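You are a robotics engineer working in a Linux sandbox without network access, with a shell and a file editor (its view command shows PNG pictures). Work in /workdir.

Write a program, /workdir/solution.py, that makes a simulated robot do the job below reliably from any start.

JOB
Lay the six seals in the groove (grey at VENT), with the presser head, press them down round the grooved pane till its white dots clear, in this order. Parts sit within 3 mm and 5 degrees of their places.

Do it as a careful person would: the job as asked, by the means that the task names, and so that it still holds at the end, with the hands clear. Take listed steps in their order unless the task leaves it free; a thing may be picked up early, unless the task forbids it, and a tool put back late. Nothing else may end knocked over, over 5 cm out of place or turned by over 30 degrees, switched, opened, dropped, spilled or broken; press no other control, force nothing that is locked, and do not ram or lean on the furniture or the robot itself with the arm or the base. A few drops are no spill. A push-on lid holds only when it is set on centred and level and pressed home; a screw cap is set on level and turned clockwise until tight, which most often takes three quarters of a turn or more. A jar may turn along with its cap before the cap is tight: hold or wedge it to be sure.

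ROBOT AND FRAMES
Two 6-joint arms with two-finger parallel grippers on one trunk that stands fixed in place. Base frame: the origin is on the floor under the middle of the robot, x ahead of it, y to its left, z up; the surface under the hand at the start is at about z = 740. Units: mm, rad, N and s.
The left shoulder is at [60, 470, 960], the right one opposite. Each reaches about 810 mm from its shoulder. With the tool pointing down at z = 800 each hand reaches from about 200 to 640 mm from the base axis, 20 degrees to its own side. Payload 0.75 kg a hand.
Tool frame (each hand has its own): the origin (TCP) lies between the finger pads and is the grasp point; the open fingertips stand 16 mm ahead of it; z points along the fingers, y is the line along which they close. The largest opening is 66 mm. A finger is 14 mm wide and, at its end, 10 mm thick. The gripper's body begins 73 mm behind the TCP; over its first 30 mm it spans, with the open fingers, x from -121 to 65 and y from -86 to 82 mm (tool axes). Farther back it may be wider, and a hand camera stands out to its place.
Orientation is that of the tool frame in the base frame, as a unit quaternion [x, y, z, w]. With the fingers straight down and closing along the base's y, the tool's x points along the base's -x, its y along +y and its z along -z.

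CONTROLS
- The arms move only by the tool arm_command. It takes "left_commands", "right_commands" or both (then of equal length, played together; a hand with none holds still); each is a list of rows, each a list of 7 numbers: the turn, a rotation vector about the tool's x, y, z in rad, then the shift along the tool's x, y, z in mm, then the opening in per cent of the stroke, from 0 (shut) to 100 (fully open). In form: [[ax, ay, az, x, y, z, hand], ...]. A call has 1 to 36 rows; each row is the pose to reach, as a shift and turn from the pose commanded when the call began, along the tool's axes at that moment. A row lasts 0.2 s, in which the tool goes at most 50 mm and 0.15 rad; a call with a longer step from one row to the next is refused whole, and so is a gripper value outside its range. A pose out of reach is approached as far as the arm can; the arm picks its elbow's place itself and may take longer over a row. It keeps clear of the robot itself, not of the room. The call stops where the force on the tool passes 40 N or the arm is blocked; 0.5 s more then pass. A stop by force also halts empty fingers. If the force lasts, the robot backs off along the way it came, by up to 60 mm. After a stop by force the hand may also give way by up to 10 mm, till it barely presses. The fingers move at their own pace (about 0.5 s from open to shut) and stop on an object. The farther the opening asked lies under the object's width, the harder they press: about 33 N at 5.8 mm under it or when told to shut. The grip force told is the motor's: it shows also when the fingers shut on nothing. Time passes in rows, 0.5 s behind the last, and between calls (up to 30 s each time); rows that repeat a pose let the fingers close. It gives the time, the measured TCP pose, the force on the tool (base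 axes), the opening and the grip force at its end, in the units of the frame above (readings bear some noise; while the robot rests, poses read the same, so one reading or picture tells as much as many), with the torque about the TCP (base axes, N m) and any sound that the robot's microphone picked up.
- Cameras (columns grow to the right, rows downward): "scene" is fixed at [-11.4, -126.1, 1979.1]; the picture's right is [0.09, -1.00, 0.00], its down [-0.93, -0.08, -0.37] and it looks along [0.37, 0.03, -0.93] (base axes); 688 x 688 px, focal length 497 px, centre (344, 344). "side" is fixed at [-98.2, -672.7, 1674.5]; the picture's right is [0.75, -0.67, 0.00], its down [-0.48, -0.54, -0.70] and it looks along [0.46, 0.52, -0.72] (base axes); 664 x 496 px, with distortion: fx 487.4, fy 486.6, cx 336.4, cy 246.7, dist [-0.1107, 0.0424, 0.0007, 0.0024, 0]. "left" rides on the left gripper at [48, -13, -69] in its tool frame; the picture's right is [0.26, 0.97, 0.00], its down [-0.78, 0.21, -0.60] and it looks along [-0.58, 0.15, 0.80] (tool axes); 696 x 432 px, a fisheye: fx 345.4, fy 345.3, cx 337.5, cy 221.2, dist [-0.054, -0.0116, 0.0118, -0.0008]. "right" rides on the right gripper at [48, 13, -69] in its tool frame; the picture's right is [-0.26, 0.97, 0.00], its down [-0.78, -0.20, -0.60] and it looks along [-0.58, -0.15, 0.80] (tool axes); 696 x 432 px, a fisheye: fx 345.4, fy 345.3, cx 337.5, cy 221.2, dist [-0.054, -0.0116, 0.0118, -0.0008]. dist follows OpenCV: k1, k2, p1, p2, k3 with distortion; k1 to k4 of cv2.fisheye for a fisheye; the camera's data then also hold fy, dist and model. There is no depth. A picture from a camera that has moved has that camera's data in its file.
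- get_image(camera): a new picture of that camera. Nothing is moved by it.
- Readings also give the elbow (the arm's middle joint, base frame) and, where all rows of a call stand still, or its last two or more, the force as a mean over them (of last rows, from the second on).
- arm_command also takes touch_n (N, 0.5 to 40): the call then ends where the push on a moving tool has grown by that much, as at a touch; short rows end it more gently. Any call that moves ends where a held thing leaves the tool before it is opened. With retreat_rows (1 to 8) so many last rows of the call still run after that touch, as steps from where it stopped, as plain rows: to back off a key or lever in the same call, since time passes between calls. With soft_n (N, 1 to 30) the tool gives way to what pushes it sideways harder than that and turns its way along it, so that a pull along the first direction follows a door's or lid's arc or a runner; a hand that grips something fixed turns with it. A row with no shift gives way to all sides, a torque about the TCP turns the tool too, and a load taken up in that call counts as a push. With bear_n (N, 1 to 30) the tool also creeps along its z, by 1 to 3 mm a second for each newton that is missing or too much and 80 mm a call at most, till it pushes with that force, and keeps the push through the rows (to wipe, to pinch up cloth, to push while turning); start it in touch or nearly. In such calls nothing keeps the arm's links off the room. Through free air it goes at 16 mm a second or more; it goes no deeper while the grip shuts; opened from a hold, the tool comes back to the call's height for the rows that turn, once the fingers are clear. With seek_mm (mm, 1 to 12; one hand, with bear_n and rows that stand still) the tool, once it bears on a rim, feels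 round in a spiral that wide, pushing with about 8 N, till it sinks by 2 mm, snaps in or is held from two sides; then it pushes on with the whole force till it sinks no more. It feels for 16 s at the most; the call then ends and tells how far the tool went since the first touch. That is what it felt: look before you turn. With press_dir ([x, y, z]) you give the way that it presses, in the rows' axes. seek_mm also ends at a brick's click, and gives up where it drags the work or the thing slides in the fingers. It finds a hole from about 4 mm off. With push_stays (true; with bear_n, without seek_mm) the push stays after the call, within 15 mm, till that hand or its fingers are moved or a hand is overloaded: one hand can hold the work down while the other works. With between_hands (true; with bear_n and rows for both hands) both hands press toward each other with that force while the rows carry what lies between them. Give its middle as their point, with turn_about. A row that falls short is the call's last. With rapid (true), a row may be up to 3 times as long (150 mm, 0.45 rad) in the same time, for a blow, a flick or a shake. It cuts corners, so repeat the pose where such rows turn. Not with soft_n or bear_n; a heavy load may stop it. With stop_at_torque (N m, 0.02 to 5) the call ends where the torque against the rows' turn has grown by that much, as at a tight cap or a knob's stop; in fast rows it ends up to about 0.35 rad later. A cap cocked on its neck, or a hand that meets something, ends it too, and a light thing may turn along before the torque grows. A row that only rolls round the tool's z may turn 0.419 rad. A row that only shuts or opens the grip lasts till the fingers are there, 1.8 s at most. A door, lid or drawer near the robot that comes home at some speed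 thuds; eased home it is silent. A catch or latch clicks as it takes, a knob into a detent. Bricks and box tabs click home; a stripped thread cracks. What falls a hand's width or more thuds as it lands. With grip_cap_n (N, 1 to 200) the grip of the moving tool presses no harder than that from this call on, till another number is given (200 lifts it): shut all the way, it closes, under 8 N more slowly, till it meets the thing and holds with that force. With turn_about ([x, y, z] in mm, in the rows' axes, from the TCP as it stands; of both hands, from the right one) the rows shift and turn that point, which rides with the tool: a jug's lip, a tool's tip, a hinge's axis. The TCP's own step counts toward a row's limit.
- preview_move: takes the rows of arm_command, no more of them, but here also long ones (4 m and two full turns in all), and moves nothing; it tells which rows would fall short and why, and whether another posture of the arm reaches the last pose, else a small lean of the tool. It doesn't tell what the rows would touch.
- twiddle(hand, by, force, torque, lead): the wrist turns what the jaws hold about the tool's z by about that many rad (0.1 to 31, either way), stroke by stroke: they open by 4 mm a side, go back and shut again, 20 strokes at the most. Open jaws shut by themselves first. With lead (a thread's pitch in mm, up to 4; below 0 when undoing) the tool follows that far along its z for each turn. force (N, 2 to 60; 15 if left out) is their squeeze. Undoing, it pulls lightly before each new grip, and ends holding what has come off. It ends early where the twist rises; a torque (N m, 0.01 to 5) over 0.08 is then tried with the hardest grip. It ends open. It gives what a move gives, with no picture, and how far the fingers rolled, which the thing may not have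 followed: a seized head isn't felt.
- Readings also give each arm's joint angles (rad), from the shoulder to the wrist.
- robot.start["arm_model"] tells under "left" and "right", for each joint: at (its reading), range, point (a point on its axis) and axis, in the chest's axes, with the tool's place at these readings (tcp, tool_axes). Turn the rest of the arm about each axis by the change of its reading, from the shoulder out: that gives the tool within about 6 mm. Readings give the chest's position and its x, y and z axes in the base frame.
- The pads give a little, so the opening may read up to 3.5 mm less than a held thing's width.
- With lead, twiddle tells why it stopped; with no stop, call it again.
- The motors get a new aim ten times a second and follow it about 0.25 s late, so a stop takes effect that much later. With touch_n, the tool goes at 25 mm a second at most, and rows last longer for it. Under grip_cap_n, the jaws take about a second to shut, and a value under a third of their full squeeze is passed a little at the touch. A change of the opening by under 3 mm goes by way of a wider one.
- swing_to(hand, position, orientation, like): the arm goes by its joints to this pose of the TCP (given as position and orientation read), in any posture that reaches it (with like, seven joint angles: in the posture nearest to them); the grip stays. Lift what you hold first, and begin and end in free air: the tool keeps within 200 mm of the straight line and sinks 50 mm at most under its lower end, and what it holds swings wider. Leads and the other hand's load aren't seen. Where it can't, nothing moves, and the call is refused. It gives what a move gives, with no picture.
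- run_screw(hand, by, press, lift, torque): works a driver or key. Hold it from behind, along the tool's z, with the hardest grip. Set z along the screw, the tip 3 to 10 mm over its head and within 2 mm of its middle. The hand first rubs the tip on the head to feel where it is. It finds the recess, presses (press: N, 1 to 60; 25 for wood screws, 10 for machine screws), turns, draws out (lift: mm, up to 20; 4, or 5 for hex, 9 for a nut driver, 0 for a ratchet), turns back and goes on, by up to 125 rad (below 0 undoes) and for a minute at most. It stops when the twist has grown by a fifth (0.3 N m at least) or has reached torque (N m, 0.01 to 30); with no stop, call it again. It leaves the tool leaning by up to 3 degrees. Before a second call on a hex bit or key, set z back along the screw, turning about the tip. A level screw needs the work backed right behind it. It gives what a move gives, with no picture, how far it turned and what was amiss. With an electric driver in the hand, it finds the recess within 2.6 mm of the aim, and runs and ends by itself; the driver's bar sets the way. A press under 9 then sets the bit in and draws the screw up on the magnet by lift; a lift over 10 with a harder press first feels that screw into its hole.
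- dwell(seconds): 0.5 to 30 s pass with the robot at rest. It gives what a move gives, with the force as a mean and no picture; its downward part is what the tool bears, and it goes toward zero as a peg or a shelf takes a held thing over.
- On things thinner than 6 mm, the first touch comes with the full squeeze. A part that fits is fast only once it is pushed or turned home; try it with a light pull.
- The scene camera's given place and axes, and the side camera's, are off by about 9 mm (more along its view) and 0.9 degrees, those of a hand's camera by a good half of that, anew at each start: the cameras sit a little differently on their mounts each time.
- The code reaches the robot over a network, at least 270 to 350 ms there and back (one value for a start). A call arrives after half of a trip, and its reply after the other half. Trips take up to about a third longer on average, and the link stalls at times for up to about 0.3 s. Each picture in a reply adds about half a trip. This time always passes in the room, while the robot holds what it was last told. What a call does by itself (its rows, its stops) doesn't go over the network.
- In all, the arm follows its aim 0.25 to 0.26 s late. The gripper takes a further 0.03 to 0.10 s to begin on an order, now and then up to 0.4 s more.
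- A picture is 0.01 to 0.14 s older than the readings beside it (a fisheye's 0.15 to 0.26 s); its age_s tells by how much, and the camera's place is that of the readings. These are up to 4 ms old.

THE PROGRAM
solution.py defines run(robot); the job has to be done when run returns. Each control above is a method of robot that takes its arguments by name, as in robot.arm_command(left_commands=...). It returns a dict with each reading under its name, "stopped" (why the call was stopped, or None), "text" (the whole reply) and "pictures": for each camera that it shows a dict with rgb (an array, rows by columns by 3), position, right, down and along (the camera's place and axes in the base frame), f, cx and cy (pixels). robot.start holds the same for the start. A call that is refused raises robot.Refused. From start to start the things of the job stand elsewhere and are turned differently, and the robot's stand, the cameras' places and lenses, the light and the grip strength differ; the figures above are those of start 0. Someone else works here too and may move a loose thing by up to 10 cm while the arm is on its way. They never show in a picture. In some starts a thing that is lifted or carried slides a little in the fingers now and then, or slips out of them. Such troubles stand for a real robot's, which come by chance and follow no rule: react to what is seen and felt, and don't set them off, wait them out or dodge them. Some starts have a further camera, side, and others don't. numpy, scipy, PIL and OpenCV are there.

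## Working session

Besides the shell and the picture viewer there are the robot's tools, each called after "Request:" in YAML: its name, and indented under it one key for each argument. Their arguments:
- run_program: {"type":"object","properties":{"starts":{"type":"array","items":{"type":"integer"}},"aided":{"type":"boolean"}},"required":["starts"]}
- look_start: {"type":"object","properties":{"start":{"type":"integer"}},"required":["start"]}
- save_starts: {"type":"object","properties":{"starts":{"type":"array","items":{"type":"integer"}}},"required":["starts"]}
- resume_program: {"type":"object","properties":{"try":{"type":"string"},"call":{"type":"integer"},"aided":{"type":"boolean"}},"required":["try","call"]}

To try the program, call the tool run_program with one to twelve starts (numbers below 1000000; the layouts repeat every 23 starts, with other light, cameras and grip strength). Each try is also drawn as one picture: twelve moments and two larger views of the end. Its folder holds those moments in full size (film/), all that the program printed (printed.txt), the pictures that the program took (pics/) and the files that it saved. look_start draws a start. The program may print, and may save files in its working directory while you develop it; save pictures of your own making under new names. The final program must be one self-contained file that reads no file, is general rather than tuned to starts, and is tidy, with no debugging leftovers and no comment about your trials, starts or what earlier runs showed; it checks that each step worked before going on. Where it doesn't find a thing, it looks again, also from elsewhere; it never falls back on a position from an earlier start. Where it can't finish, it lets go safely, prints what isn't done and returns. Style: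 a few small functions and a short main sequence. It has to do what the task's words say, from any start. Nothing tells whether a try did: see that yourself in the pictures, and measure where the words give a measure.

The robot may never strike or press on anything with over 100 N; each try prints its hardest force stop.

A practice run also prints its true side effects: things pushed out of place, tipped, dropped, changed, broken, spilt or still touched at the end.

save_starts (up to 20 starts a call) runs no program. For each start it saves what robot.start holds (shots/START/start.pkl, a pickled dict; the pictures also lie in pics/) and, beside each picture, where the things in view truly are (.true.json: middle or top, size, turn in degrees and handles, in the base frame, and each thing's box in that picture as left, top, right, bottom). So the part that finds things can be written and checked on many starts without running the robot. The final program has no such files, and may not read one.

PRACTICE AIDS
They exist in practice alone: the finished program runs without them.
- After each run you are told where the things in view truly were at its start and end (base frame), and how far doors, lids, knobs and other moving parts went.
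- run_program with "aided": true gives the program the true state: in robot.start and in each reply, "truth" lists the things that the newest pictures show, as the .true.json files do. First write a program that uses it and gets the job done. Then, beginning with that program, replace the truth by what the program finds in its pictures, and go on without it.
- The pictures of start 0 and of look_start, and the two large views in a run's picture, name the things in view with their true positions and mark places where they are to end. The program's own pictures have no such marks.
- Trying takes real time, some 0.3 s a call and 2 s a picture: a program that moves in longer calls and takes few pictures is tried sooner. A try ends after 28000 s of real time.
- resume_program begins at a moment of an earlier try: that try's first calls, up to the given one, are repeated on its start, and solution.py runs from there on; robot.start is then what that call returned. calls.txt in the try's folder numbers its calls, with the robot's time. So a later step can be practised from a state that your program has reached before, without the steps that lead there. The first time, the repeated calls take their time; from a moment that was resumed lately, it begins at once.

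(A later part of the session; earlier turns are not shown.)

```bash
cd /workdir; wc -l src/*.py; cat src/a_head.py src/b_view.py src/c_shapes.py
```

```text
   91 src/a_head.py
  103 src/b_view.py
  150 src/c_shapes.py
  202 src/d_arm.py
  160 src/e_search.py
  200 src/f_bench.py
  118 src/g_plan.py
  318 src/h_skills.py
   62 src/i_turn.py
  198 src/j_check.py
 1602 total
"""Lays six seals in the groove of a pane and presses them down with the presser head.

The fixed camera finds the things. Each hand's camera then measures them by fitting
their outlines, and the same fits calibrate the arms. Units: mm and rad. Poses are 4 x 4.
"""
import itertools
from collections import Counter
from contextlib import suppress
from dataclasses import dataclass

import cv2
import numpy as np
from scipy.ndimage import gaussian_filter1d
from scipy.optimize import least_squares
from scipy.spatial.transform import Rotation

DEG = np.pi / 180
TABLE = 740.0
PANE_TOP = TABLE + 30
GROOVE_HALF = np.array([90.0, 145.0])   # of the groove's middle line
GROOVE_WIDTH, GROOVE_DEPTH, BEND = 12.5, 4.0, 70.0
PANE_RIM = 19.0                         # from that line to the pane's edge
SEAL_HEIGHT = 15.5
HALF_LENGTH = {"corner": 74.0, "straight": 54.0, "vent": 54.0}
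DISC_RADIUS, DISC_TOP, KNOB_RADIUS, KNOB_TOP = 28.0, 12.0, 15.7, 58.0
PLATFORM_FRONT, PLATFORM_TOP = 178.0, 838.0     # of the robot's own body, with the room it keeps round it
FINGERTIP = 16.0                        # ahead of the TCP
STROKE = 66.0
CARRY = 68.0                            # things are carried this high above the table
PRESS_FORCE = 12.0                      # N
SIGNS = list(itertools.product((1, -1), repeat=2))
DOTS = np.array([[[sx * 71.5, sy * 94.8, 0], [sx * 31.9, sy * 128.9, 0]] for sx, sy in SIGNS]
                + [[[x, 30, 0], [x, -30, 0]] for x in (75.5, -75.5)])    # two by each seal, in the pane's frame


class Trouble(Exception):
    """A step did not work."""


@dataclass(eq=False)
class Thing:
    kind: str
    pose: np.ndarray


# ---------------------------------------------------------------- poses

def pose(shift=(0, 0, 0), turn=(0, 0, 0)):
    T = np.eye(4)
    T[:3, :3] = cv2.Rodrigues(np.array(turn, float))[0]
    T[:3, 3] = shift
    return T


def flat(x, y, z, yaw):
    return pose((x, y, z), (0, 0, yaw))


def inv(T):
    return np.linalg.inv(T)


def apply(T, points):
    return np.asarray(points, float) @ T[:3, :3].T + T[:3, 3]


def turn_of(T):
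    return Rotation.from_matrix(T[:3, :3]).as_rotvec()


def yaw_of(T):
    return np.arctan2(T[1, 0], T[0, 0])


def raised(T, height):
    return pose((0, 0, height)) @ T


def unit(v):
    return v / (np.linalg.norm(v, axis=-1, keepdims=True) + 1e-12)


def difference(T, other):
    """The shift and the turn, in base axes, from other to T."""
    return np.r_[T[:3, 3] - other[:3, 3], turn_of(T[:3, :3] @ other[:3, :3].T)]


def angle_about(axis, a, b):
    return np.arctan2(axis @ np.cross(a, b), a @ b - (a @ axis) * (b @ axis))


# ---------------------------------------------------------------- pictures

class View:
    """A picture with its lens and the camera's pose."""

    def __init__(self, picture):
        self.rgb = cv2.GaussianBlur(picture["rgb"].astype(np.float32), (0, 0), 0.7)
        u, _, v = np.linalg.svd(np.array([picture[k] for k in ("right", "down", "along")]).T)
        self.camera = pose(picture["position"])
        self.camera[:3, :3] = u @ v
        self.focal = np.array([picture["f"], picture.get("fy", picture["f"])])
        self.centre = np.array([picture["cx"], picture["cy"]])
        self.model, self.dist = picture.get("model"), picture.get("dist")
        self.hidden = np.ones(self.rgb.shape[:2], np.uint8)
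        self.hidden[2:-2, 2:-2] = 0
        if self.model == "fisheye":
            rows, cols = np.indices(self.hidden.shape)
            self.hidden[np.hypot(cols - self.centre[0], rows - self.centre[1]) > 0.95 * self.focal[0]] = 1

    def project(self, points, frame=np.eye(4)):
        q = apply(inv(self.camera) @ frame, points)
        if self.model == "fisheye":
            r = np.hypot(q[..., 0], q[..., 1]) + 1e-9
            t = np.minimum(np.arctan2(r, q[..., 2]), 1.4)
            xy = q[..., :2] * (t * np.polyval([*self.dist[::-1], 1], t * t) / r)[..., None]
        else:
            xy = q[..., :2] / np.maximum(q[..., 2:], 1.0)
            if self.model == "radial":
                r2 = np.minimum((xy ** 2).sum(-1, keepdims=True), 2.0)
                xy = xy * (1 + self.dist[0] * r2 + self.dist[1] * r2 ** 2)
        return xy * self.focal + self.centre

    def sample(self, pixels):
        """Colours at a 2D array of pixel positions, and which of them are in plain sight."""
        at = pixels.astype(np.float32)
        hidden = cv2.remap(self.hidden, at, None, cv2.INTER_NEAREST, borderValue=1)
        return cv2.remap(self.rgb, at, None, cv2.INTER_LINEAR), hidden == 0

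    def hide(self, pieces, frame, margin=3):
        """Marks what convex pieces of a body cover."""
        for piece in self.project(pieces, frame):
            hull = cv2.convexHull(np.round(piece).astype(np.int32))
            cv2.fillConvexPoly(self.hidden, hull, 1)
            cv2.polylines(self.hidden, [hull], True, 1, 2 * margin)


def find_edges(view, frame, outline, reach):
    """Looks across each outline point for the step in colour that belongs to it."""
    points, tangents, outward, colour = outline
    at = view.project(points, frame)
    along = view.project(points + 0.1 * tangents, frame) - at
    out = view.project(points + 0.1 * outward, frame) - at
    normals = unit(along[:, ::-1] * [1, -1])
    scale = (normals * out).sum(1) / 0.1
    normals *= np.sign(scale)[:, None]
    span = np.maximum(reach * np.abs(scale), 2.0)
    steps = np.arange(-span.max() - 3, span.max() + 3, 0.5)
    rgb, seen = view.sample(at[:, None] + steps[None, :, None] * normals[:, None])
    drop = -2 * gaussian_filter1d((rgb * colour[:, None]).sum(2), 1.5, axis=1, order=1)
    seen = cv2.erode(seen.astype(np.uint8), np.ones((1, 7), np.uint8)) > 0
    score = drop * seen * np.maximum(1 - 0.5 * (steps / span[:, None]) ** 2, 0) * (abs(steps) < span[:, None])
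    score[:, 1:-1] *= (drop[:, 1:-1] >= drop[:, :-2]) & (drop[:, 1:-1] >= drop[:, 2:])
    rows, best = np.arange(len(at)), np.clip(score.argmax(1), 1, len(steps) - 2)
    a, b, c = (drop[rows, best + k] for k in (-1, 0, 1))
    offset = steps[best] + 0.25 * np.clip((a - c) / np.minimum(a - 2 * b + c, -1e-6), -1, 1)
    in_sight = seen[:, len(steps) // 2]
    return at + offset[:, None] * normals, normals, score[rows, best] > 2.5, in_sight


def fit(view, start, outline_of, doubt, reaches, pivot=np.eye(4)):
    """Fits a body's pose to the edges in a picture.

    doubt tells how far each of the six coordinates (about pivot) may differ from start.
    A seventh one allows for blur, which shifts all edges outward or inward alike.
    Gives the pose, the share of the outline in sight that matches, and its number of points.
    """
    doubt, x = np.r_[doubt, 0.5], np.zeros(7)

    def placed(x):
        return start @ pivot @ pose(x[:3], x[3:6]) @ inv(pivot)

    for reach in reaches:
        outline = outline_of(inv(placed(x * doubt)) @ view.camera[:, 3])
        edges, normals, found, in_sight = find_edges(view, placed(x * doubt), outline, reach)

        def misses(x):
            gap = view.project(outline[0][found], placed(x * doubt)) - edges[found]
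            return (gap * normals[found]).sum(1) + x[6] * doubt[6]

        for _ in range(6):
            r = misses(x)
            slope = np.array([misses(x + 1e-3 * e) - r for e in np.eye(7)]).T / 1e-3
            weight = 1 / (1 + (r / max(0.6, 0.5 * reach)) ** 2)
            x = x - np.linalg.solve(slope.T * weight @ slope + np.eye(7), slope.T @ (weight * r) + x)
    matched = int((np.abs(misses(x)) < 1.0).sum())
    return placed(x * doubt), matched / max(in_sight.sum(), matched, 1), matched


def best_fit(view, starts, *how):
    """The fit, from several starts, that matches the most of an outline."""
    return max((fit(view, start, *how) for start in starts), key=lambda found: found[1] * found[2])


# ---------------------------------------------------------------- shapes
# An outline is: points, tangents, outward directions, and a colour mix that is higher inside.

ORANGE, WHITE, DARK = np.array([1.0, 0, -1]), np.array([0, 0, 1.0]), np.array([-1.0, 0, 0])
GREY, BLUE, METAL = np.array([-1.2, -0.8, 1.7]), np.array([-1.0, 0, 0.6]), np.array([-1.0, 0, 1.3])
UP = np.array([0, 0, 1.0])
PROFILE = np.array([[5.2, 0], [6, 4.5], [6, 13], [5.3, 14.8], [3.5, SEAL_HEIGHT]])
SIDE_PROFILE = np.array([[6, 0], [SEAL_HEIGHT / 2, 1.6], [SEAL_HEIGHT / 2, 10.4], [6, 12]])     # of a seal on its side
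# A finger on the tool's +y side, from its pad: three edges of its silhouette, and its hull.
FINGER_EDGES = np.array([[[3.0, 0, 16], [-3.0, 0, 16]], [[5.4, 3.0, 14], [11.1, 14.9, -14]],
                         [[-5.3, 0.1, 14], [-15.6, 3.0, -14]]])
FINGER_HULL = np.array([
    [[4.7, 0, 16], [5.1, 2.1, 16], [-4.6, 0, 16], [-4.6, 2, 16], [15.3, 5, -34], [15.3, 23.5, -34],
     [-38, 9.3, -75], [-20, 45, -75]],
    [[16, 7, -32], [16, 35, -32], [24, 7, -41], [24, 35, -41], [24, 9, -60], [24, 45, -60],
     [-30, 10, -75], [-20, 70, -60]]])


def joined(parts):
    columns = zip(*(np.broadcast_arrays(*map(np.atleast_2d, part)) for part in parts))
    return [np.vstack(column) for column in columns]


def station(kind, s):
    """The frame s along a seal from its middle: x along it, y into its bend, z up from its foot."""
    bend = np.clip(s / BEND, -np.pi / 4, np.pi / 4) if kind == "corner" else 0.0
    return flat(BEND * np.sin(bend), BEND * (1 - np.cos(bend)), 0, bend) @ pose((s - BEND * bend, 0, 0))


STATIONS = {kind: np.array([station(kind, s) for s in np.linspace(-half, half, int(half / 1.5) + 1)])
            for kind, half in HALF_LENGTH.items()}


def make_slots():
    """The seals' places in the pane's frame, in the leaflet's order. VENT is at -x."""
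    middle = GROOVE_HALF - BEND * (1 - np.sqrt(0.5))
    slots = [("corner", flat(*middle * (sx, sy), -GROOVE_DEPTH, np.arctan2(sx, -sy))) for sx, sy in SIGNS]
    return slots + [("straight", flat(GROOVE_HALF[0], 0, -GROOVE_DEPTH, np.pi / 2)),
                    ("vent", flat(-GROOVE_HALF[0], 0, -GROOVE_DEPTH, -np.pi / 2))]


SLOTS = make_slots()
GROOVE = np.concatenate([slot @ STATIONS[kind][2:-2:2] for kind, slot in SLOTS])


def circle(count):
    angles = np.arange(count) * 2 * np.pi / count
    return np.c_[np.cos(angles), np.sin(angles), np.zeros(count)]


def pane_outline(eye=None):
    """The groove's two edges, the white dots and the white dividers."""
    middle, along, inward = GROOVE[:, :3, 3], GROOVE[:, :3, 0], GROOVE[:, :3, 1]
    parts = [(middle + side * GROOVE_WIDTH / 2 * inward, along, side * inward, ORANGE) for side in (1, -1)]
    parts += [(dot + 4.5 * circle(12), np.cross(UP, circle(12)), circle(12), WHITE) for dot in DOTS.reshape(-1, 3)]
    for (kind, slot), end in itertools.product(SLOTS, (1, -1)):
        wall = slot @ station(kind, end * (HALF_LENGTH[kind] - 1))
        across = [[0, y, GROOVE_DEPTH - 0.4] for y in (-4.5, -1.5, 1.5, 4.5)]
        parts.append((apply(wall, across), wall[:3, 1], -end * wall[:3, 0], WHITE))
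    return joined(parts)


PANE_OUTLINE = pane_outline()


def sections(kind, profile=PROFILE):
    """The corners of a seal's cross-section at each of its stations."""
    corners = [[0, side * y, z] for y, z in profile for side in (1, -1)]
    return np.array([apply(frame, corners) for frame in STATIONS[kind]])


def seal_pieces(kind):
    rings = sections(kind)
    return np.concatenate([rings[:-1], rings[1:]], axis=1)


def seal_outline(kind, profile=PROFILE):
    """Gives the function that tells a seal's silhouette as seen from an eye: outer side, inner side, ends."""
    frames, rings, colour = STATIONS[kind], sections(kind, profile)[1:-1], GREY if kind == "vent" else DARK

    def outline(eye):
        along, rays = frames[1:-1, :3, 0], unit(rings - eye[:3])
        across = unit(np.cross(along, rays.mean(1)))
        spread = (rays * across[:, None]).sum(2)
        parts = [(rings[np.arange(len(rings)), (side * spread).argmax(1)], along, side * across, colour)
                 for side in (1, -1)]
        for end, frame in ((-1, frames[0]), (1, frames[-1])):
            if end * apply(inv(frame), eye[:3])[0] < 0:
                top = apply(frame, [[0, y, profile[-1, 1]] for y in np.linspace(-3, 3, 7)])
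            else:
                top = apply(frame, [[0, y, profile[1, 1]] for y in np.linspace(-4, 4, 7)])
            parts.append((top, frame[:3, 1], end * frame[:3, 0], colour))
        return joined(parts)

    return outline


def presser_outline(eye):
    """The blue knob's silhouette and the top rim of the disc."""
    ring, ahead = circle(40), unit(eye[:3] * [1, 1, 0])
    grazing = KNOB_RADIUS / max(np.hypot(*eye[:2]), KNOB_RADIUS + 1)
    facing = ring @ ahead
    near, far, rim = ring[facing > grazing + 0.1], ring[facing < grazing - 0.1], ring[facing > -0.3]
    parts = [(KNOB_RADIUS * near + DISC_TOP * UP, np.cross(UP, near), near, BLUE),
             ((KNOB_RADIUS - 0.5) * far + (KNOB_TOP - 0.5) * UP, np.cross(UP, far), far, BLUE),
             (DISC_RADIUS * rim + (DISC_TOP - 0.3) * UP, np.cross(UP, rim), rim, METAL)]
    for side in (1, -1):
        out = pose(turn=UP * side * np.arccos(grazing))[:3, :3] @ ahead
        parts.append((KNOB_RADIUS * out + np.linspace(DISC_TOP + 2, KNOB_TOP - 3, 14)[:, None] * UP, UP, out, BLUE))
    return joined(parts)


def finger_outline(gap):
    parts = []
    for side in (1, -1):
        for (a, b), outward in zip((FINGER_EDGES + [0, gap / 2, 0]) * [1, side, 1], (-1, 1, -1)):
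            points = np.linspace(a, b, 4 + int(np.linalg.norm(b - a) / 3))
            parts.append((points, unit(b - a), [0, outward * side, max(outward, 0)], DARK))
    return lambda eye: joined(parts)


def finger_pieces(gap):
    return np.concatenate([(FINGER_HULL + [0, gap / 2, 0]) * [1, side, 1] for side in (1, -1)])


def hand_points(gap):
    """Points on the fingers, the gripper's body and the camera, to keep them clear of things."""
    finger = [[x * (7 + 0.25 * rise), side * (gap / 2 + y * (10 + 0.27 * rise)), FINGERTIP - rise]
              for rise in (0, 5, 10, 15, 20, 25, 30, 36, 42, 50, 65) for x in (-1, 0, 1) for y in (0, 1) for side in (1, -1)]
    body = [[x, y, z] for x in np.linspace(-121, 65, 7) for y in np.linspace(-86, 82, 7) for z in (-73, -105)
            if min(abs(x), abs(y)) < 36]
    return np.array(finger + body + [[x, y, -55] for x in (30, 70) for y in (-30, 0, 30)])


def width_of(kind):
    return 2 * (KNOB_RADIUS if kind == "presser" else PROFILE[:, 0].max())


def outline_of(kind, on_side=False):
    return presser_outline if kind == "presser" else seal_outline(kind, SIDE_PROFILE if on_side else PROFILE)


def pieces_of(kind):
    if kind != "presser":
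        return seal_pieces(kind)
    return np.array([np.vstack([radius * circle(16), radius * circle(16) + top * UP])
                     for radius, top in ((DISC_RADIUS, DISC_TOP), (KNOB_RADIUS, KNOB_TOP))])


PANE_SLAB = np.array([np.vstack([apply(frame, [0, -PANE_RIM, z]) for frame in GROOVE for z in (0, -9)])])
```

```bash
cd /workdir; cat src/d_arm.py
```

```text
# ---------------------------------------------------------------- arms

class Arm:
    """One arm: its kinematics, the errors of its readings, and moves that allow for friction."""

    JOINTS = [0, 1, 3, 4, 5, 6]
    SHOULDER = np.eye(6)[1]
    FRICTION = np.array([2.5, 20.5, 5.5, 2.5, 3.5, 3.5]) / 1000     # a moving joint trails its aim by this
    GIVE = np.array([4.5, 4.5, 4.5, 20, 20, 20]) / 1e6              # and yields by this to each N mm

    def __init__(self, robot, side):
        self.robot, self.side = robot, side
        model, chest = robot.start["arm_model"][side], np.array(robot.start["chest position"])
        self.at, self.range = (np.array(model[key])[self.JOINTS] for key in ("at", "range"))
        self.points = np.array(model["point"])[self.JOINTS] + chest
        self.axes = unit(np.array(model["axis"])[self.JOINTS])
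        self.home = pose(model["tcp"] + chest, Rotation.from_matrix(np.transpose(model["tool_axes"])).as_rotvec())
        self.shoulder = self.points[1]
        self.lens = View(robot.start["pictures"][side])
        self.told_mount = inv(self.home) @ self.lens.camera
        self.mount = self.told_mount          # of the camera, from the fingers
        self.errors = np.zeros(12)            # of the six joints' zeros and of the hand's seat
        self.sag = np.array([0, -0.01, 0, 0, 0, 0])    # how far the aim must lie off to bear the arm's weight
        self.opening = STROKE
        self.load = self.held = None          # the thing between the fingers, and its pose in the hand
        self.failed = []                      # poses at which a grip did not work
        self.read(robot.start)
        self.aim = self.forward(self.joints)

    def links(self, q):
        frames = [np.eye(4)]
        for point, axis, angle in zip(self.points, self.axes, q - self.at):
            turn = pose(turn=axis * angle)
            turn[:3, 3] = point - turn[:3, :3] @ point
            frames.append(frames[-1] @ turn)
        return frames

    def forward(self, q):
        return self.links(q)[-1] @ self.home

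    def jacobian(self, q, point):
        frames = np.array(self.links(q)[:6])
        axes = np.einsum("nij,nj->ni", frames[:, :3, :3], self.axes)
        pivots = np.einsum("nij,nj->ni", frames[:, :3, :3], self.points) + frames[:, :3, 3]
        return np.vstack([np.cross(axes, point - pivots).T, axes.T])

    def refine(self, q, T):
        for _ in range(3):
            now = self.forward(q)
            q = q + np.linalg.solve(self.jacobian(q, now[:3, 3]), difference(T, now))
        return q

    def inverse(self, T):
        """Joint angles, elbow up, that bring the read tool pose near T, or None."""
        upper, fore = self.points[2] - self.shoulder, self.points[4] - self.points[2]
        a, b = np.linalg.norm(upper), np.linalg.norm(fore)
        reach = apply(T @ inv(self.home), self.points[4]) - self.shoulder
        c = np.linalg.norm(reach)
        if not abs(a - b) + 1 < c < a + b:
            return None
        side = self.axes[1]
        q = self.at.copy()
        q[0] += angle_about(self.axes[0], upper + fore, reach)
        q[1] += angle_about(side, upper, UP) + np.arccos(reach[2] / c) - np.arccos((a * a + c * c - b * b) / (2 * a * c))
        q[2] += np.arccos((c * c - a * a - b * b) / (2 * a * b)) - angle_about(side, upper, fore)
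        rest = self.links(q)[3][:3, :3].T @ T[:3, :3]
        q[3] += angle_about(self.axes[3], self.home[:3, 2], rest[:, 2])
        q[4] += np.arccos(unit(fore) @ rest[:, 2]) - np.arccos(unit(fore) @ self.home[:3, 2])
        frame = self.links(q)[5][:3, :3]
        q[5] += angle_about(self.axes[5], self.home[:3, 0], frame.T @ T[:3, 0])
        q[5] = (q[5] + np.pi) % (2 * np.pi) - np.pi
        return q

    def hand(self, q=None, errors=None):
        """Where the fingers truly are at these readings."""
        errors = self.errors if errors is None else errors
        return self.forward((self.joints if q is None else q) + errors[:6]) @ pose(errors[6:9], errors[9:])

    def joints_for(self, hand, exact=False):
        tool = hand @ inv(pose(self.errors[6:9], self.errors[9:]))
        q = self.inverse(tool)
        if q is None:
            return None
        return (self.refine(q, tool) if exact else q) - self.errors[:6]

    def strain(self, hand):
        """0 for an easy pose, growing toward the joints' ends, infinite beyond them."""
        q = self.joints_for(hand)
        if q is None:
            return np.inf
        room = min((q - self.range[:, 0]).min(), (self.range[:, 1] - q).min(), q[2] - 0.45, q[4] - 0.2, 1.5 - abs(q[3]))
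        return np.inf if room < 0.025 else max(0.0, 1 - room / 0.2)

    def read(self, reply):
        q = np.array(reply[self.side + "_joint angles"])[self.JOINTS]
        tcp = self.forward(q)[:3, 3]
        self.joints = q + np.linalg.pinv(self.jacobian(q, tcp)[:3]) @ (reply[self.side + "_position"] - tcp)
        self.gap = reply[self.side + "_gripper_width"]
        self.force = np.array(reply[self.side + "_wrist_force"])

    def play(self, tools):
        """Sends tool poses as rows, with more rows between those that lie too far apart."""
        tools = [before @ pose(*(u * step)) for before, after in zip([self.aim, *tools], tools)
                 for step in [difference(inv(before) @ after, np.eye(4)).reshape(2, 3)]
                 for u in np.linspace(0, 1, 2 + int((np.linalg.norm(step, axis=1) / [48, 0.145]).max()))[1:]]
        for first in range(0, len(tools), 22):
            steps = [inv(self.aim) @ T for T in tools[first:first + 22]]
            rows = [[*map(float, turn_of(T)), *map(float, T[:3, 3]), 100 * self.opening / STROKE] for T in steps]
            reply = self.robot.arm_command(**{self.side + "_commands": rows})
            self.read(reply)
            self.aim = self.aim @ steps[-1]
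            if reply["stopped"]:
                self.aim = self.forward(self.joints)
                raise Trouble(reply["stopped"])
            if self.load and self.gap < 4:
                raise Trouble(f"the {self.load.kind} has slipped out")

    def route(self, start, goal, bow, steps):
        """Tool poses on the way between joint angles: at an even climb, and drawn in toward the shoulder by bow."""
        tools = np.array([self.forward(start + u * (goal - start)) for u in steps])
        tools[:, 2, 3] = (1 - steps) * self.forward(start)[2, 3] + steps * self.forward(goal)[2, 3]
        tools[:, :2, 3] += bow * np.sin(np.pi * steps)[:, None] * unit(self.shoulder[:2] - tools[:, :2, 3])
        return tools

    def led(self, q, way=0):
        """The aim that brings the joints to q when they go that way. The shoulder's load grows with the reach."""
        load = self.SHOULDER * (np.linalg.norm((self.forward(q)[:3, 3] - self.shoulder)[:2]) / 450 - 1)
        return q + self.sag - 0.028 * load + way * self.FRICTION * (1 + 0.7 * load)

    def drive(self, goal, pace=40.0, bow=0.0, learn=True):
        """Goes to joint angles, leading each joint by what weight and friction hold back."""
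        way = np.sign(goal - self.joints) * (np.abs(goal - self.joints) > 0.0008)
        first, last = self.led(self.joints, way), self.led(goal, way)
        path = self.route(first, last, bow, np.linspace(0, 1, 9))
        steps = np.array([difference(b, a).reshape(2, 3) for a, b in zip(path, path[1:])])
        count = int(8 * (np.linalg.norm(steps, axis=2) / [pace, 0.13]).max()) + 1
        speeds = np.ones(count) if count < 3 else np.r_[0.3, 0.7, np.ones(count - 2), 0.6, 0.3, 0.1]
        self.play(self.route(first, last, bow, np.cumsum(speeds) / speeds.sum()))
        short = goal - self.joints
        if np.abs(short).max() > 0.12:
            raise Trouble(f"the {self.side} arm is held back")
        if learn:
            self.sag = np.clip(self.sag + np.sign(short) * np.interp(np.abs(short), [0, 0.005, 0.03], [0, 0.002, 0.025]), -0.06, 0.06)

    def solve(self, hand):
        q = self.joints_for(hand, exact=True)
        if q is None or (q < self.range[:, 0]).any() or (q > self.range[:, 1]).any():
            raise Trouble(f"a pose is beyond the {self.side} arm's reach")
        return q

    def move(self, hand, pace=40.0, learn=True):
        self.drive(self.solve(hand), pace, learn=learn)

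    def nudge(self, target, body, learn=True):
        """A short move of a held body to target that spares the stickiest joints."""
        now = self.hand() @ body
        weight = 1 / np.array([0.15, 0.15, 0.3, 0.5 * DEG, 0.5 * DEG, 0.12 * DEG])
        slope = self.jacobian(self.joints + self.errors[:6], now[:3, 3]) * weight[:, None]
        spare = np.diag(1 / np.array([0.02, 0.05, 0.05, 0.004, 0.03, 0.02]) ** 2)
        way = np.linalg.solve(slope.T @ slope + spare, slope.T @ (weight * difference(target, now)))
        self.drive(self.joints + way, 6.0, learn=learn)

    def push(self, point, force):
        """Bears straight down at a point, leading each joint by as much as that force makes it yield."""
        aim, lead = self.refine(self.joints, self.aim), -force * self.GIVE * self.jacobian(self.joints, point)[2]
        self.play([self.forward(aim + u * lead) for u in (0.3, 0.6, 1, 1, 1, 1, 1, 1)])

    def fingers(self, opening):
        """Stops leading the joints, so that the hand neither bears down nor creeps, and sets the opening."""
        self.drive(self.joints, learn=False)
        self.opening = opening
        self.play([self.aim] * 3)

    def sees(self, point):
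        """Whether a point in the hand's frame lies below the picture's upper edge."""
        return self.lens.project([point], self.lens.camera @ inv(self.mount))[0, 1] > 14

    def picture(self):
        return View(self.robot.get_image(camera=self.side)["pictures"][self.side])

    def placed(self, view, q):
        """Puts a picture where the camera was at these readings, and masks the fingers in it."""
        view.camera = self.hand(q) @ self.mount
        view.hide(finger_pieces(self.gap), self.hand(q))
        return view

    def look(self):
        return self.placed(self.picture(), self.joints)

    def find_mount(self, views):
        """Finds how the camera sits on the hand, from the fingers in its pictures."""
        seats = []
        for view in views:
            view.camera = self.told_mount
            starts = [pose(shift) for shift in (np.zeros(3), *7 * np.eye(3), *-7 * np.eye(3))]
            fingers, share, _ = best_fit(view, starts, finger_outline(self.gap), [4] * 3 + [0.01] * 3, (14, 10, 7, 5, 3, 1.5, 1))
            note("fingers", share, difference(fingers, np.eye(4)))
            if share > 0.6:
                seats.append(difference(fingers, np.eye(4)))
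        if not seats:
            raise Trouble(f"the {self.side} hand's camera can't make out the fingers")
        self.mount = inv(pose(*np.median(seats, axis=0).reshape(2, 3))) @ self.told_mount
```

```bash
cd /workdir; cat src/e_search.py src/f_bench.py
```

```text
# ---------------------------------------------------------------- searching a picture

CELL = 3.0
GRID = np.stack(np.meshgrid(np.arange(60, 960, CELL), np.arange(-900, 960, CELL), indexing="ij"), -1)


def cells(points):
    index = np.round((np.asarray(points)[..., :2] - GRID[0, 0]) / CELL).astype(int)
    return np.clip(index[..., 0], 0, GRID.shape[0] - 1), np.clip(index[..., 1], 0, GRID.shape[1] - 1)


def morph(image, operation, width):
    disc = cv2.getStructuringElement(cv2.MORPH_ELLIPSE, (int(width / CELL) | 1,) * 2)
    return cv2.morphologyEx(image.astype(np.float32), operation, disc)


def from_above(view, z):
    """The picture as a map of the level z."""
    return view.sample(view.project(np.dstack([GRID, np.full(GRID.shape[:2], z)])))


def beyond_pane(pane, points):
    """How far points lie outside the pane's edge."""
    local = np.abs((points[..., :2] - pane[:2, 3]) @ pane[:2, :2]) - (GROOVE_HALF - BEND)
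    return np.linalg.norm(np.maximum(local, 0), axis=-1) - (BEND + PANE_RIM)


def middle_line(thing):
    return (thing.pose @ STATIONS[thing.kind])[:, :3, 3]


def centre(thing):
    return thing.pose[:3, 3] if thing.kind == "presser" else middle_line(thing).mean(0)


def apart(thing, other):
    return np.linalg.norm((centre(thing) - centre(other))[:2])


def on_table(thing):
    return centre(thing)[2] < TABLE + 8


def distance_map(points):
    free = np.ones(GRID.shape[:2], np.uint8)
    free[cells(np.reshape(points, (-1, 3)))] = 0
    return CELL * np.minimum(cv2.distanceTransform(free, cv2.DIST_L2, 5), 999)


def ridges(shade, seen, full):
    """For twelve directions: how much darker a strip is than both its flanks, from 0 to 1."""
    shade, maps = np.log(shade + 10), []
    middle, around = morph(shade, cv2.MORPH_DILATE, 9), np.where(seen, shade, np.median(shade[seen]))
    for angle in np.arange(12) * np.pi / 12:
        step = np.array([-np.sin(angle), np.cos(angle)]) / CELL
        flanks = [np.maximum(*(np.roll(around, np.round(side * far * step).astype(int), (0, 1)) for far in (12, 19)))
                  for side in (1, -1)]
        maps.append(np.clip((np.minimum(*flanks) - middle) / full, 0, 1) * seen)
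    return np.array(maps, np.float32)


def match(maps, frames, places, yaws):
    """Scores a line through frames, for every yaw and place, on maps by direction."""
    scores = []
    for yaw in yaws:
        turned = flat(0, 0, 0, yaw) @ frames
        direction = np.round(np.arctan2(turned[:, 1, 0], turned[:, 0, 0]) * 12 / np.pi).astype(int) % 12
        scores.append(maps[(direction, *cells(places[:, None] + turned[:, :2, 3]))].mean(1))
    return np.array(scores)


def best_pose(scores, places, yaws, z):
    yaw, place = np.unravel_index(scores.argmax(), scores.shape)
    return flat(*places[place], z, yaws[yaw])


def spot_pane(view, guess=None):
    """Finds the groove's ring, anywhere or near a guess. Gives its pose and a score up to 1."""
    rgb, seen = from_above(view, PANE_TOP)
    maps = ridges(rgb[..., 2], seen, 0.2)
    if guess is None:
        places = GRID[50:210:3, ::3].reshape(-1, 2)
        yaws = np.arange(-90, 90, 6) * DEG
        guess = best_pose(match(maps, GROOVE[::4], places, yaws), places, yaws, PANE_TOP)
    places, yaws = GRID[np.linalg.norm(GRID - guess[:2, 3], axis=2) < 60], yaw_of(guess) + np.arange(-8, 9, 2) * DEG
    scores = match(maps, GROOVE, places, yaws)
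    return best_pose(scores, places, yaws, PANE_TOP), scores.max()


def vent_sign(view, pane):
    """Above zero where the bluish VENT label is at the pane's -x, below zero where it is opposite."""
    patch = np.stack([*np.meshgrid(np.arange(57, 70), np.arange(-16, 17)), np.zeros((33, 13))], -1)
    (near, seen), (far, also) = (view.sample(view.project(side * patch, pane)) for side in (-1, 1))
    return np.median((near - far) @ [0, -1, 1]) * (seen & also).mean()


def spot_seals(view, pane, allowed, laid):
    """Finds the loose seals where allowed, the clearest first. Parts under the pane count as unknown."""
    z = TABLE + 9
    rgb, seen = from_above(view, z)
    eye, red, shade = view.camera[:3, 3], rgb[..., 0], np.maximum(rgb @ [0, 1, -0.6], 0)
    if not (seen & allowed).any():
        return []
    on_pane = GRID + (eye[:2] - GRID) * (PANE_TOP - z) / (eye[2] - z)
    edge, bright, wood = beyond_pane(pane, GRID), *(np.percentile(c[seen & allowed], 60) for c in (red, shade))
    seen &= distance_map([point for seal in laid for point in middle_line(seal)])[cells(on_pane)] > 17
    unknown = ~seen | ((beyond_pane(pane, on_pane) < 3) & (edge > -30))
    tint = np.log((red + 15) / (rgb[..., 1] + 15))
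    plain = np.abs(tint - np.median(tint[seen & allowed]) + 0.07) < 0.2
    maps = ridges(np.minimum(shade, 0.85 * wood), seen, 0.25) * (allowed & plain)
    maps = np.where(unknown, np.maximum(2 * maps - 1, 0), 2 * maps - 1)
    places, yaws = GRID[allowed & ((maps.max(0) > 0.3) | (unknown & (np.abs(edge) < 30)))], np.arange(0, 360, 4) * DEG
    found = []
    while len(places) and len(found) < 8:
        scores = {}
        for kind in ("corner", "straight"):
            half = HALF_LENGTH[kind]
            past = np.array([station(kind, s) for s in (-half - 7, half + 7)])
            scores[kind] = (2 * half * match(maps, STATIONS[kind][1:-1:2], places, yaws)
                            - 15 * match(np.maximum(maps, 0), past, places, yaws))
        kind = max(scores, key=lambda kind: scores[kind].max())
        if scores[kind].max() < 35:
            break
        seal = Thing(kind, best_pose(scores[kind], places, yaws, TABLE))
        line = cells(middle_line(seal))
        shown = maps.max(0)[line] > 0.3
        if kind == "straight" and np.median(red[line][shown]) > 0.38 * bright:
            seal.kind = "vent"
        if (shown & (beyond_pane(pane, on_pane[line]) < -5)).mean() > 0.35:
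            seal.pose[:3, 3] = *on_pane[cells(seal.pose[:3, 3])], PANE_TOP
        found.append(seal)
        maps[:, distance_map(np.c_[GRID[line], shown]) < 11] = -1
        places = places[np.maximum(*scores.values()).max(0) > 35]
    return found


def spot_presser(view, pane, allowed):
    """Finds the blue knob, on the table or on the pane: a list with the presser, or an empty one."""
    for z, possible in ((TABLE, beyond_pane(pane, GRID) > 8), (PANE_TOP, beyond_pane(pane, GRID) < 8)):
        rgb, seen = from_above(view, z + 38)
        blue = ((rgb[..., 2] > 1.25 * rgb[..., 0] + 10) & seen).astype(np.float32)
        score = (2 * cv2.GaussianBlur(blue, (0, 0), 3) - 2.5 * cv2.GaussianBlur(blue, (0, 0), 10)) * allowed
        best = np.unravel_index(score.argmax(), score.shape)
        if score[best] > 0.5 and possible[best]:
            return [Thing("presser", flat(*GRID[best], z, 0))]
    return []


def spot_table(view, pane):
    """Gives the table's area and the part of it that large, unknown things cover."""
    rgb, seen = from_above(view, TABLE)
    edge = beyond_pane(pane, GRID)
    red, green, blue = np.log((rgb + 1) / np.median(rgb[seen & (edge > 20) & (edge < 80)], axis=0)).transpose(2, 0, 1)
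    glaring = (rgb[..., 1] > 245) & (rgb[..., 1] - rgb[..., 2] > 28)
    bare = seen & (glaring | ((blue - green < 0.16) & (np.abs(red - green) < 0.15) & (green > -0.7)))
    _, parts = cv2.connectedComponents((morph(bare, cv2.MORPH_OPEN, 15) > 0).astype(np.uint8) | (edge < 20))
    table = np.zeros(GRID.shape[:2], np.uint8)
    cv2.fillConvexPoly(table, cv2.convexHull(cv2.findNonZero((parts == parts[cells(pane[:3, 3])]).astype(np.uint8))), 1)
    covered = morph(morph((table > 0) & ~bare & (edge > 20), cv2.MORPH_CLOSE, 15), cv2.MORPH_OPEN, 90)
    return table > 0, (covered > 0) & seen
# ---------------------------------------------------------------- the bench

def downward(heading, lean):
    """A hand that points down, its camera at the back, its fingers leaning forward to the heading."""
    return flat(0, 0, 0, heading) @ pose(turn=(0, np.pi - lean, 0))


def fit_pane(view, guess, shift=2, turn=0.01, reaches=(5, 3, 2, 1.5, 1)):
    """Fits the pane, allowing for a camera that is shifted and turned. Also gives the share that matches."""
    pane, share, count = fit(view, guess, lambda eye: PANE_OUTLINE, [shift] * 3 + [turn] * 3, reaches, inv(guess) @ view.camera)
    note("pane", share, count, difference(pane, guess), view=view, items=[(pane, pane_outline)])
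    return (pane if share > 0.4 else guess), share


def camera_by_pane(view, guess):
    """The camera's pose in the pane's frame, from a picture whose own pose may be far off; or None."""
    told = view.camera
    for tilt in [np.zeros(3), *0.06 * np.eye(3), *-0.06 * np.eye(3)]:
        view.camera = told @ pose(turn=tilt)
        pane, share = fit_pane(view, spot_pane(view, guess)[0], 15, 0.1, (12, 12, 8, 5, 3, 2, 1.5, 1))
        if share > 0.75:
            return inv(pane) @ view.camera
    return None


class Bench:
    """The two arms and what is known of the pane and the things round it."""

    def __init__(self, robot):
        self.robot, self.arms = robot, [Arm(robot, side) for side in ("left", "right")]
        self.cameras = [name for name in ("scene", "side") if name in robot.start["pictures"]]
        self.things, self.phantoms = [], []       # loose things; things that were seen and proved not to be there
        self.laid, self.pressed, self.done = {}, set(), set()
        self.home = None                          # where the presser stood
        self.pane = spot_pane(View(robot.start["pictures"]["scene"]))[0]
        self.ground = np.full(GRID.shape[:2], TABLE)

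    def heights(self, without=None):
        """How high things stand on the table, as a map."""
        heights = self.ground.copy()
        for thing in [*self.things, *self.laid.values()]:
            if thing is without:
                continue
            if thing.kind == "presser":
                parts = [(thing.pose[:3, 3], DISC_RADIUS, DISC_TOP), (thing.pose[:3, 3], KNOB_RADIUS, KNOB_TOP)]
            else:
                parts = [(middle_line(thing), 6, SEAL_HEIGHT)]
            for line, radius, top in parts:
                under = distance_map(line) < radius + 3
                heights[under] = np.maximum(heights[under], line[..., 2].max() + top)
        return heights

    def find_pane(self):
        for arm in self.arms:
            self.park(arm)
        for name in 2 * self.cameras:
            view = View(self.robot.get_image(camera=name)["pictures"][name])
            pane, score = spot_pane(view)
            if score > 0.6:
                self.pane = pane @ flat(0, 0, 0, np.pi * (vent_sign(view, pane) < 0))
                self.map_table(view)
                self.arms.sort(key=lambda arm: np.linalg.norm(arm.shoulder - pane[:3, 3]))
                return
        raise Trouble("the pane is not in sight")

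    def map_table(self, view):
        """Maps what stands fixed: the pane, its holder's hoses, large things such as the leaflet, and the robot."""
        table, covered = spot_table(view, self.pane)
        local = (GRID - self.pane[:2, 3]) @ self.pane[:2, :2]
        hoses = (local[..., 0] > 110) & (local[..., 0] < 215) & (np.abs(local[..., 1]) < 70)
        covered = morph(covered, cv2.MORPH_DILATE, 25) > 0
        depth = CELL * cv2.distanceTransform(covered.astype(np.uint8), cv2.DIST_L2, 5)
        self.ground = TABLE + np.minimum(3 * depth, 280) + 20 * hoses
        self.ground[beyond_pane(self.pane, GRID) < 4] = PANE_TOP
        reach = np.min([np.linalg.norm(GRID - arm.shoulder[:2], axis=2) for arm in self.arms], axis=0)
        self.ground[GRID[..., 0] < PLATFORM_FRONT] = PLATFORM_TOP
        self.ground[reach < 90] = 1100
        self.allowed = (morph(table & ~covered, cv2.MORPH_ERODE, 20) > 0) & ~hoses & (reach < 790)

    def fixed_view(self, name):
        """A picture from a fixed camera, shifted so that the pane lies where the hands found it."""
        view = View(self.robot.get_image(camera=name)["pictures"][name])
        view.camera[:2, 3] += self.pane[:2, 3] - spot_pane(view, self.pane)[0][:2, 3]
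        return view

    def spot(self, view, allowed=True):
        allowed = allowed & self.allowed
        return spot_seals(view, self.pane, allowed, self.laid.values()) + spot_presser(view, self.pane, allowed)

    def missing(self):
        needed = Counter(["presser", *(kind for index, (kind, _) in enumerate(SLOTS) if index not in self.laid)])
        return needed - Counter(thing.kind for thing in self.things)

    def searches(self):
        """What each fixed camera finds, and then what the hands' cameras find all over the table."""
        for name in self.cameras:
            yield [thing for thing in self.spot(self.fixed_view(name))
                   if all(apart(thing, phantom) > 25 for phantom in self.phantoms)]
        for arm in self.arms:
            arm.opening = STROKE
            for point in GRID[25::55, ::55][self.allowed[25::55, ::55]]:
                if min(self.arms, key=lambda arm: np.linalg.norm(arm.shoulder[:2] - point)) is arm:
                    for hand in self.stands(arm, [[*point, PANE_TOP + 30]])[:1]:
                        self.travel(arm, hand)
                        yield self.spot(arm.look(), np.linalg.norm(GRID - point, axis=2) < 190)
            self.park(arm)

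    def survey(self):
        """Finds the loose things anew, looking on from other places while some are missing."""
        for arm in self.arms:
            self.park(arm)
        self.things = []
        for found in self.searches():
            wanted = self.missing()
            for thing in found:
                if thing.kind in (wanted if on_table(thing) else self.missing()):
                    self.things = [other for other in self.things if apart(thing, other) > 18] + [thing]
            note("survey", [(t.kind, centre(t).round().tolist()) for t in found], dict(self.missing()))
            if not self.missing():
                return

    def loose(self, kind):
        found = [thing for thing in self.things if thing.kind == kind]
        if not found:
            raise Trouble(f"no {kind} is in sight")
        return found

    def travel(self, arm, hand):
        """Goes to a pose by a way that clears what stands on the table."""
        goal, heights = arm.solve(hand), self.heights(arm.load)
        points = hand_points(arm.opening)
        if arm.load:
            points = np.vstack([points, apply(arm.held, pieces_of(arm.load.kind).reshape(-1, 3)[::7])])

        def room(bow):
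            tools = arm.route(arm.joints + arm.errors[:6], goal + arm.errors[:6], bow, np.linspace(0.04, 0.96, 24))
            return min(20, *(clearance(heights, apply(tool, points)) for tool in tools)) - bow / 40

        arm.drive(goal, bow=max((0, 60, 120, 180), key=room))

    def park(self, arm):
        """Folds an arm and turns it away from the pane, out of the way and out of the cameras' sight."""
        toward = self.pane[:2, 3] - arm.shoulder[:2]
        bearing = np.arctan2(toward[1], toward[0]) + np.sign(arm.shoulder[1]) * 115 * DEG
        rest = flat(*arm.shoulder[:2], arm.shoulder[2] + 30, bearing) @ pose((290, 0, 0)) @ downward(0, 0)
        if np.linalg.norm(arm.hand()[:3, 3] - rest[:3, 3]) > 120:
            self.travel(arm, rest)

    def stands(self, arm, points):
        """Easy hand poses from which the camera sees one of the points, the steepest and nearest first."""
        heights, body, found = self.heights(), hand_points(STROKE), []
        for point, far, heading, lean in itertools.product(points, (190, 260, 330), np.arange(12) * 30, (0, 15, 30, 45)):
            hand = pose(point) @ downward(heading * DEG, lean * DEG) @ pose((0.34 * far - 48, 0, 69 - 0.94 * far))
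            if arm.strain(hand) < 0.4 and clearance(heights, apply(hand, body)) > 55:
                found.append((lean + far / 4, hand))
        return [hand for _, hand in sorted(found, key=lambda entry: entry[0])]

    def viewpoints(self, arm, count):
        """Hand poses, as unlike each other as can be, from which the camera sees the pane."""
        found = self.stands(arm, apply(self.pane, [[0, y, 0] for y in (0, 60, -60, 120, -120)]))[:120]
        joints = np.array([arm.joints_for(hand) * [2, 2, 2, 2, 2, 0.7] for hand in found])
        chosen = [int(np.abs(joints[:, 5]).argmin())] if found else []
        while len(chosen) < min(count, len(found)):
            chosen.append(int(np.linalg.norm(joints[:, None] - joints[chosen], axis=2).min(1).argmax()))
        return [found[k] for k in sorted(chosen, key=lambda k: joints[k, 5])]

    def calibrate(self):
        """Finds each camera's seat from the fingers in its pictures, and the arms' errors from the pane."""
        sightings, prior = [], self.pane
        for arm in self.arms:
            shots = {}
            for hand in self.viewpoints(arm, 5):
                self.travel(arm, hand)
                shots[arm.picture()] = arm.joints
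            self.park(arm)
            arm.find_mount(shots)
            for view in 2 * list(shots):
                if view in shots and (camera := camera_by_pane(arm.placed(view, shots[view]), self.pane)) is not None:
                    sightings.append((arm, shots.pop(view), camera))
                    self.solve_errors(sightings, prior)
            if sum(sighting[0] is arm for sighting in sightings) < 2:
                raise Trouble(f"the {arm.side} hand's camera can't make out the pane")
        self.map_table(self.fixed_view(self.cameras[0]))

    def solve_errors(self, sightings, prior):
        usual = np.r_[20, 20, 2 * DEG, 2 * [*np.array([1, 1, 1, 3, 1.5, 2]) * DEG, 1.5, 1.5, 1.5, *[0.4 * DEG] * 3]]

        def misses(x):
            x = x * usual
            self.pane = prior @ flat(x[0], x[1], 0, x[2])
            self.arms[0].errors, self.arms[1].errors = x[3:].reshape(2, 12)
            gaps = [difference(arm.hand(q) @ arm.mount, self.pane @ camera) for arm, q, camera in sightings]
            return np.r_[x / usual, (gaps / np.repeat([1.0, 0.2 * DEG], 3)).ravel()]

        r = misses(least_squares(misses, np.zeros(len(usual)), loss="soft_l1", f_scale=2).x)
        note("solve", np.abs(r[27:]).reshape(-1, 6).max(1), self.pane[:2, 3], self.arms[0].errors[:6] / DEG, self.arms[1].errors[:6] / DEG)


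def clearance(heights, points):
    return (points[:, 2] - heights[cells(points)]).min()
```

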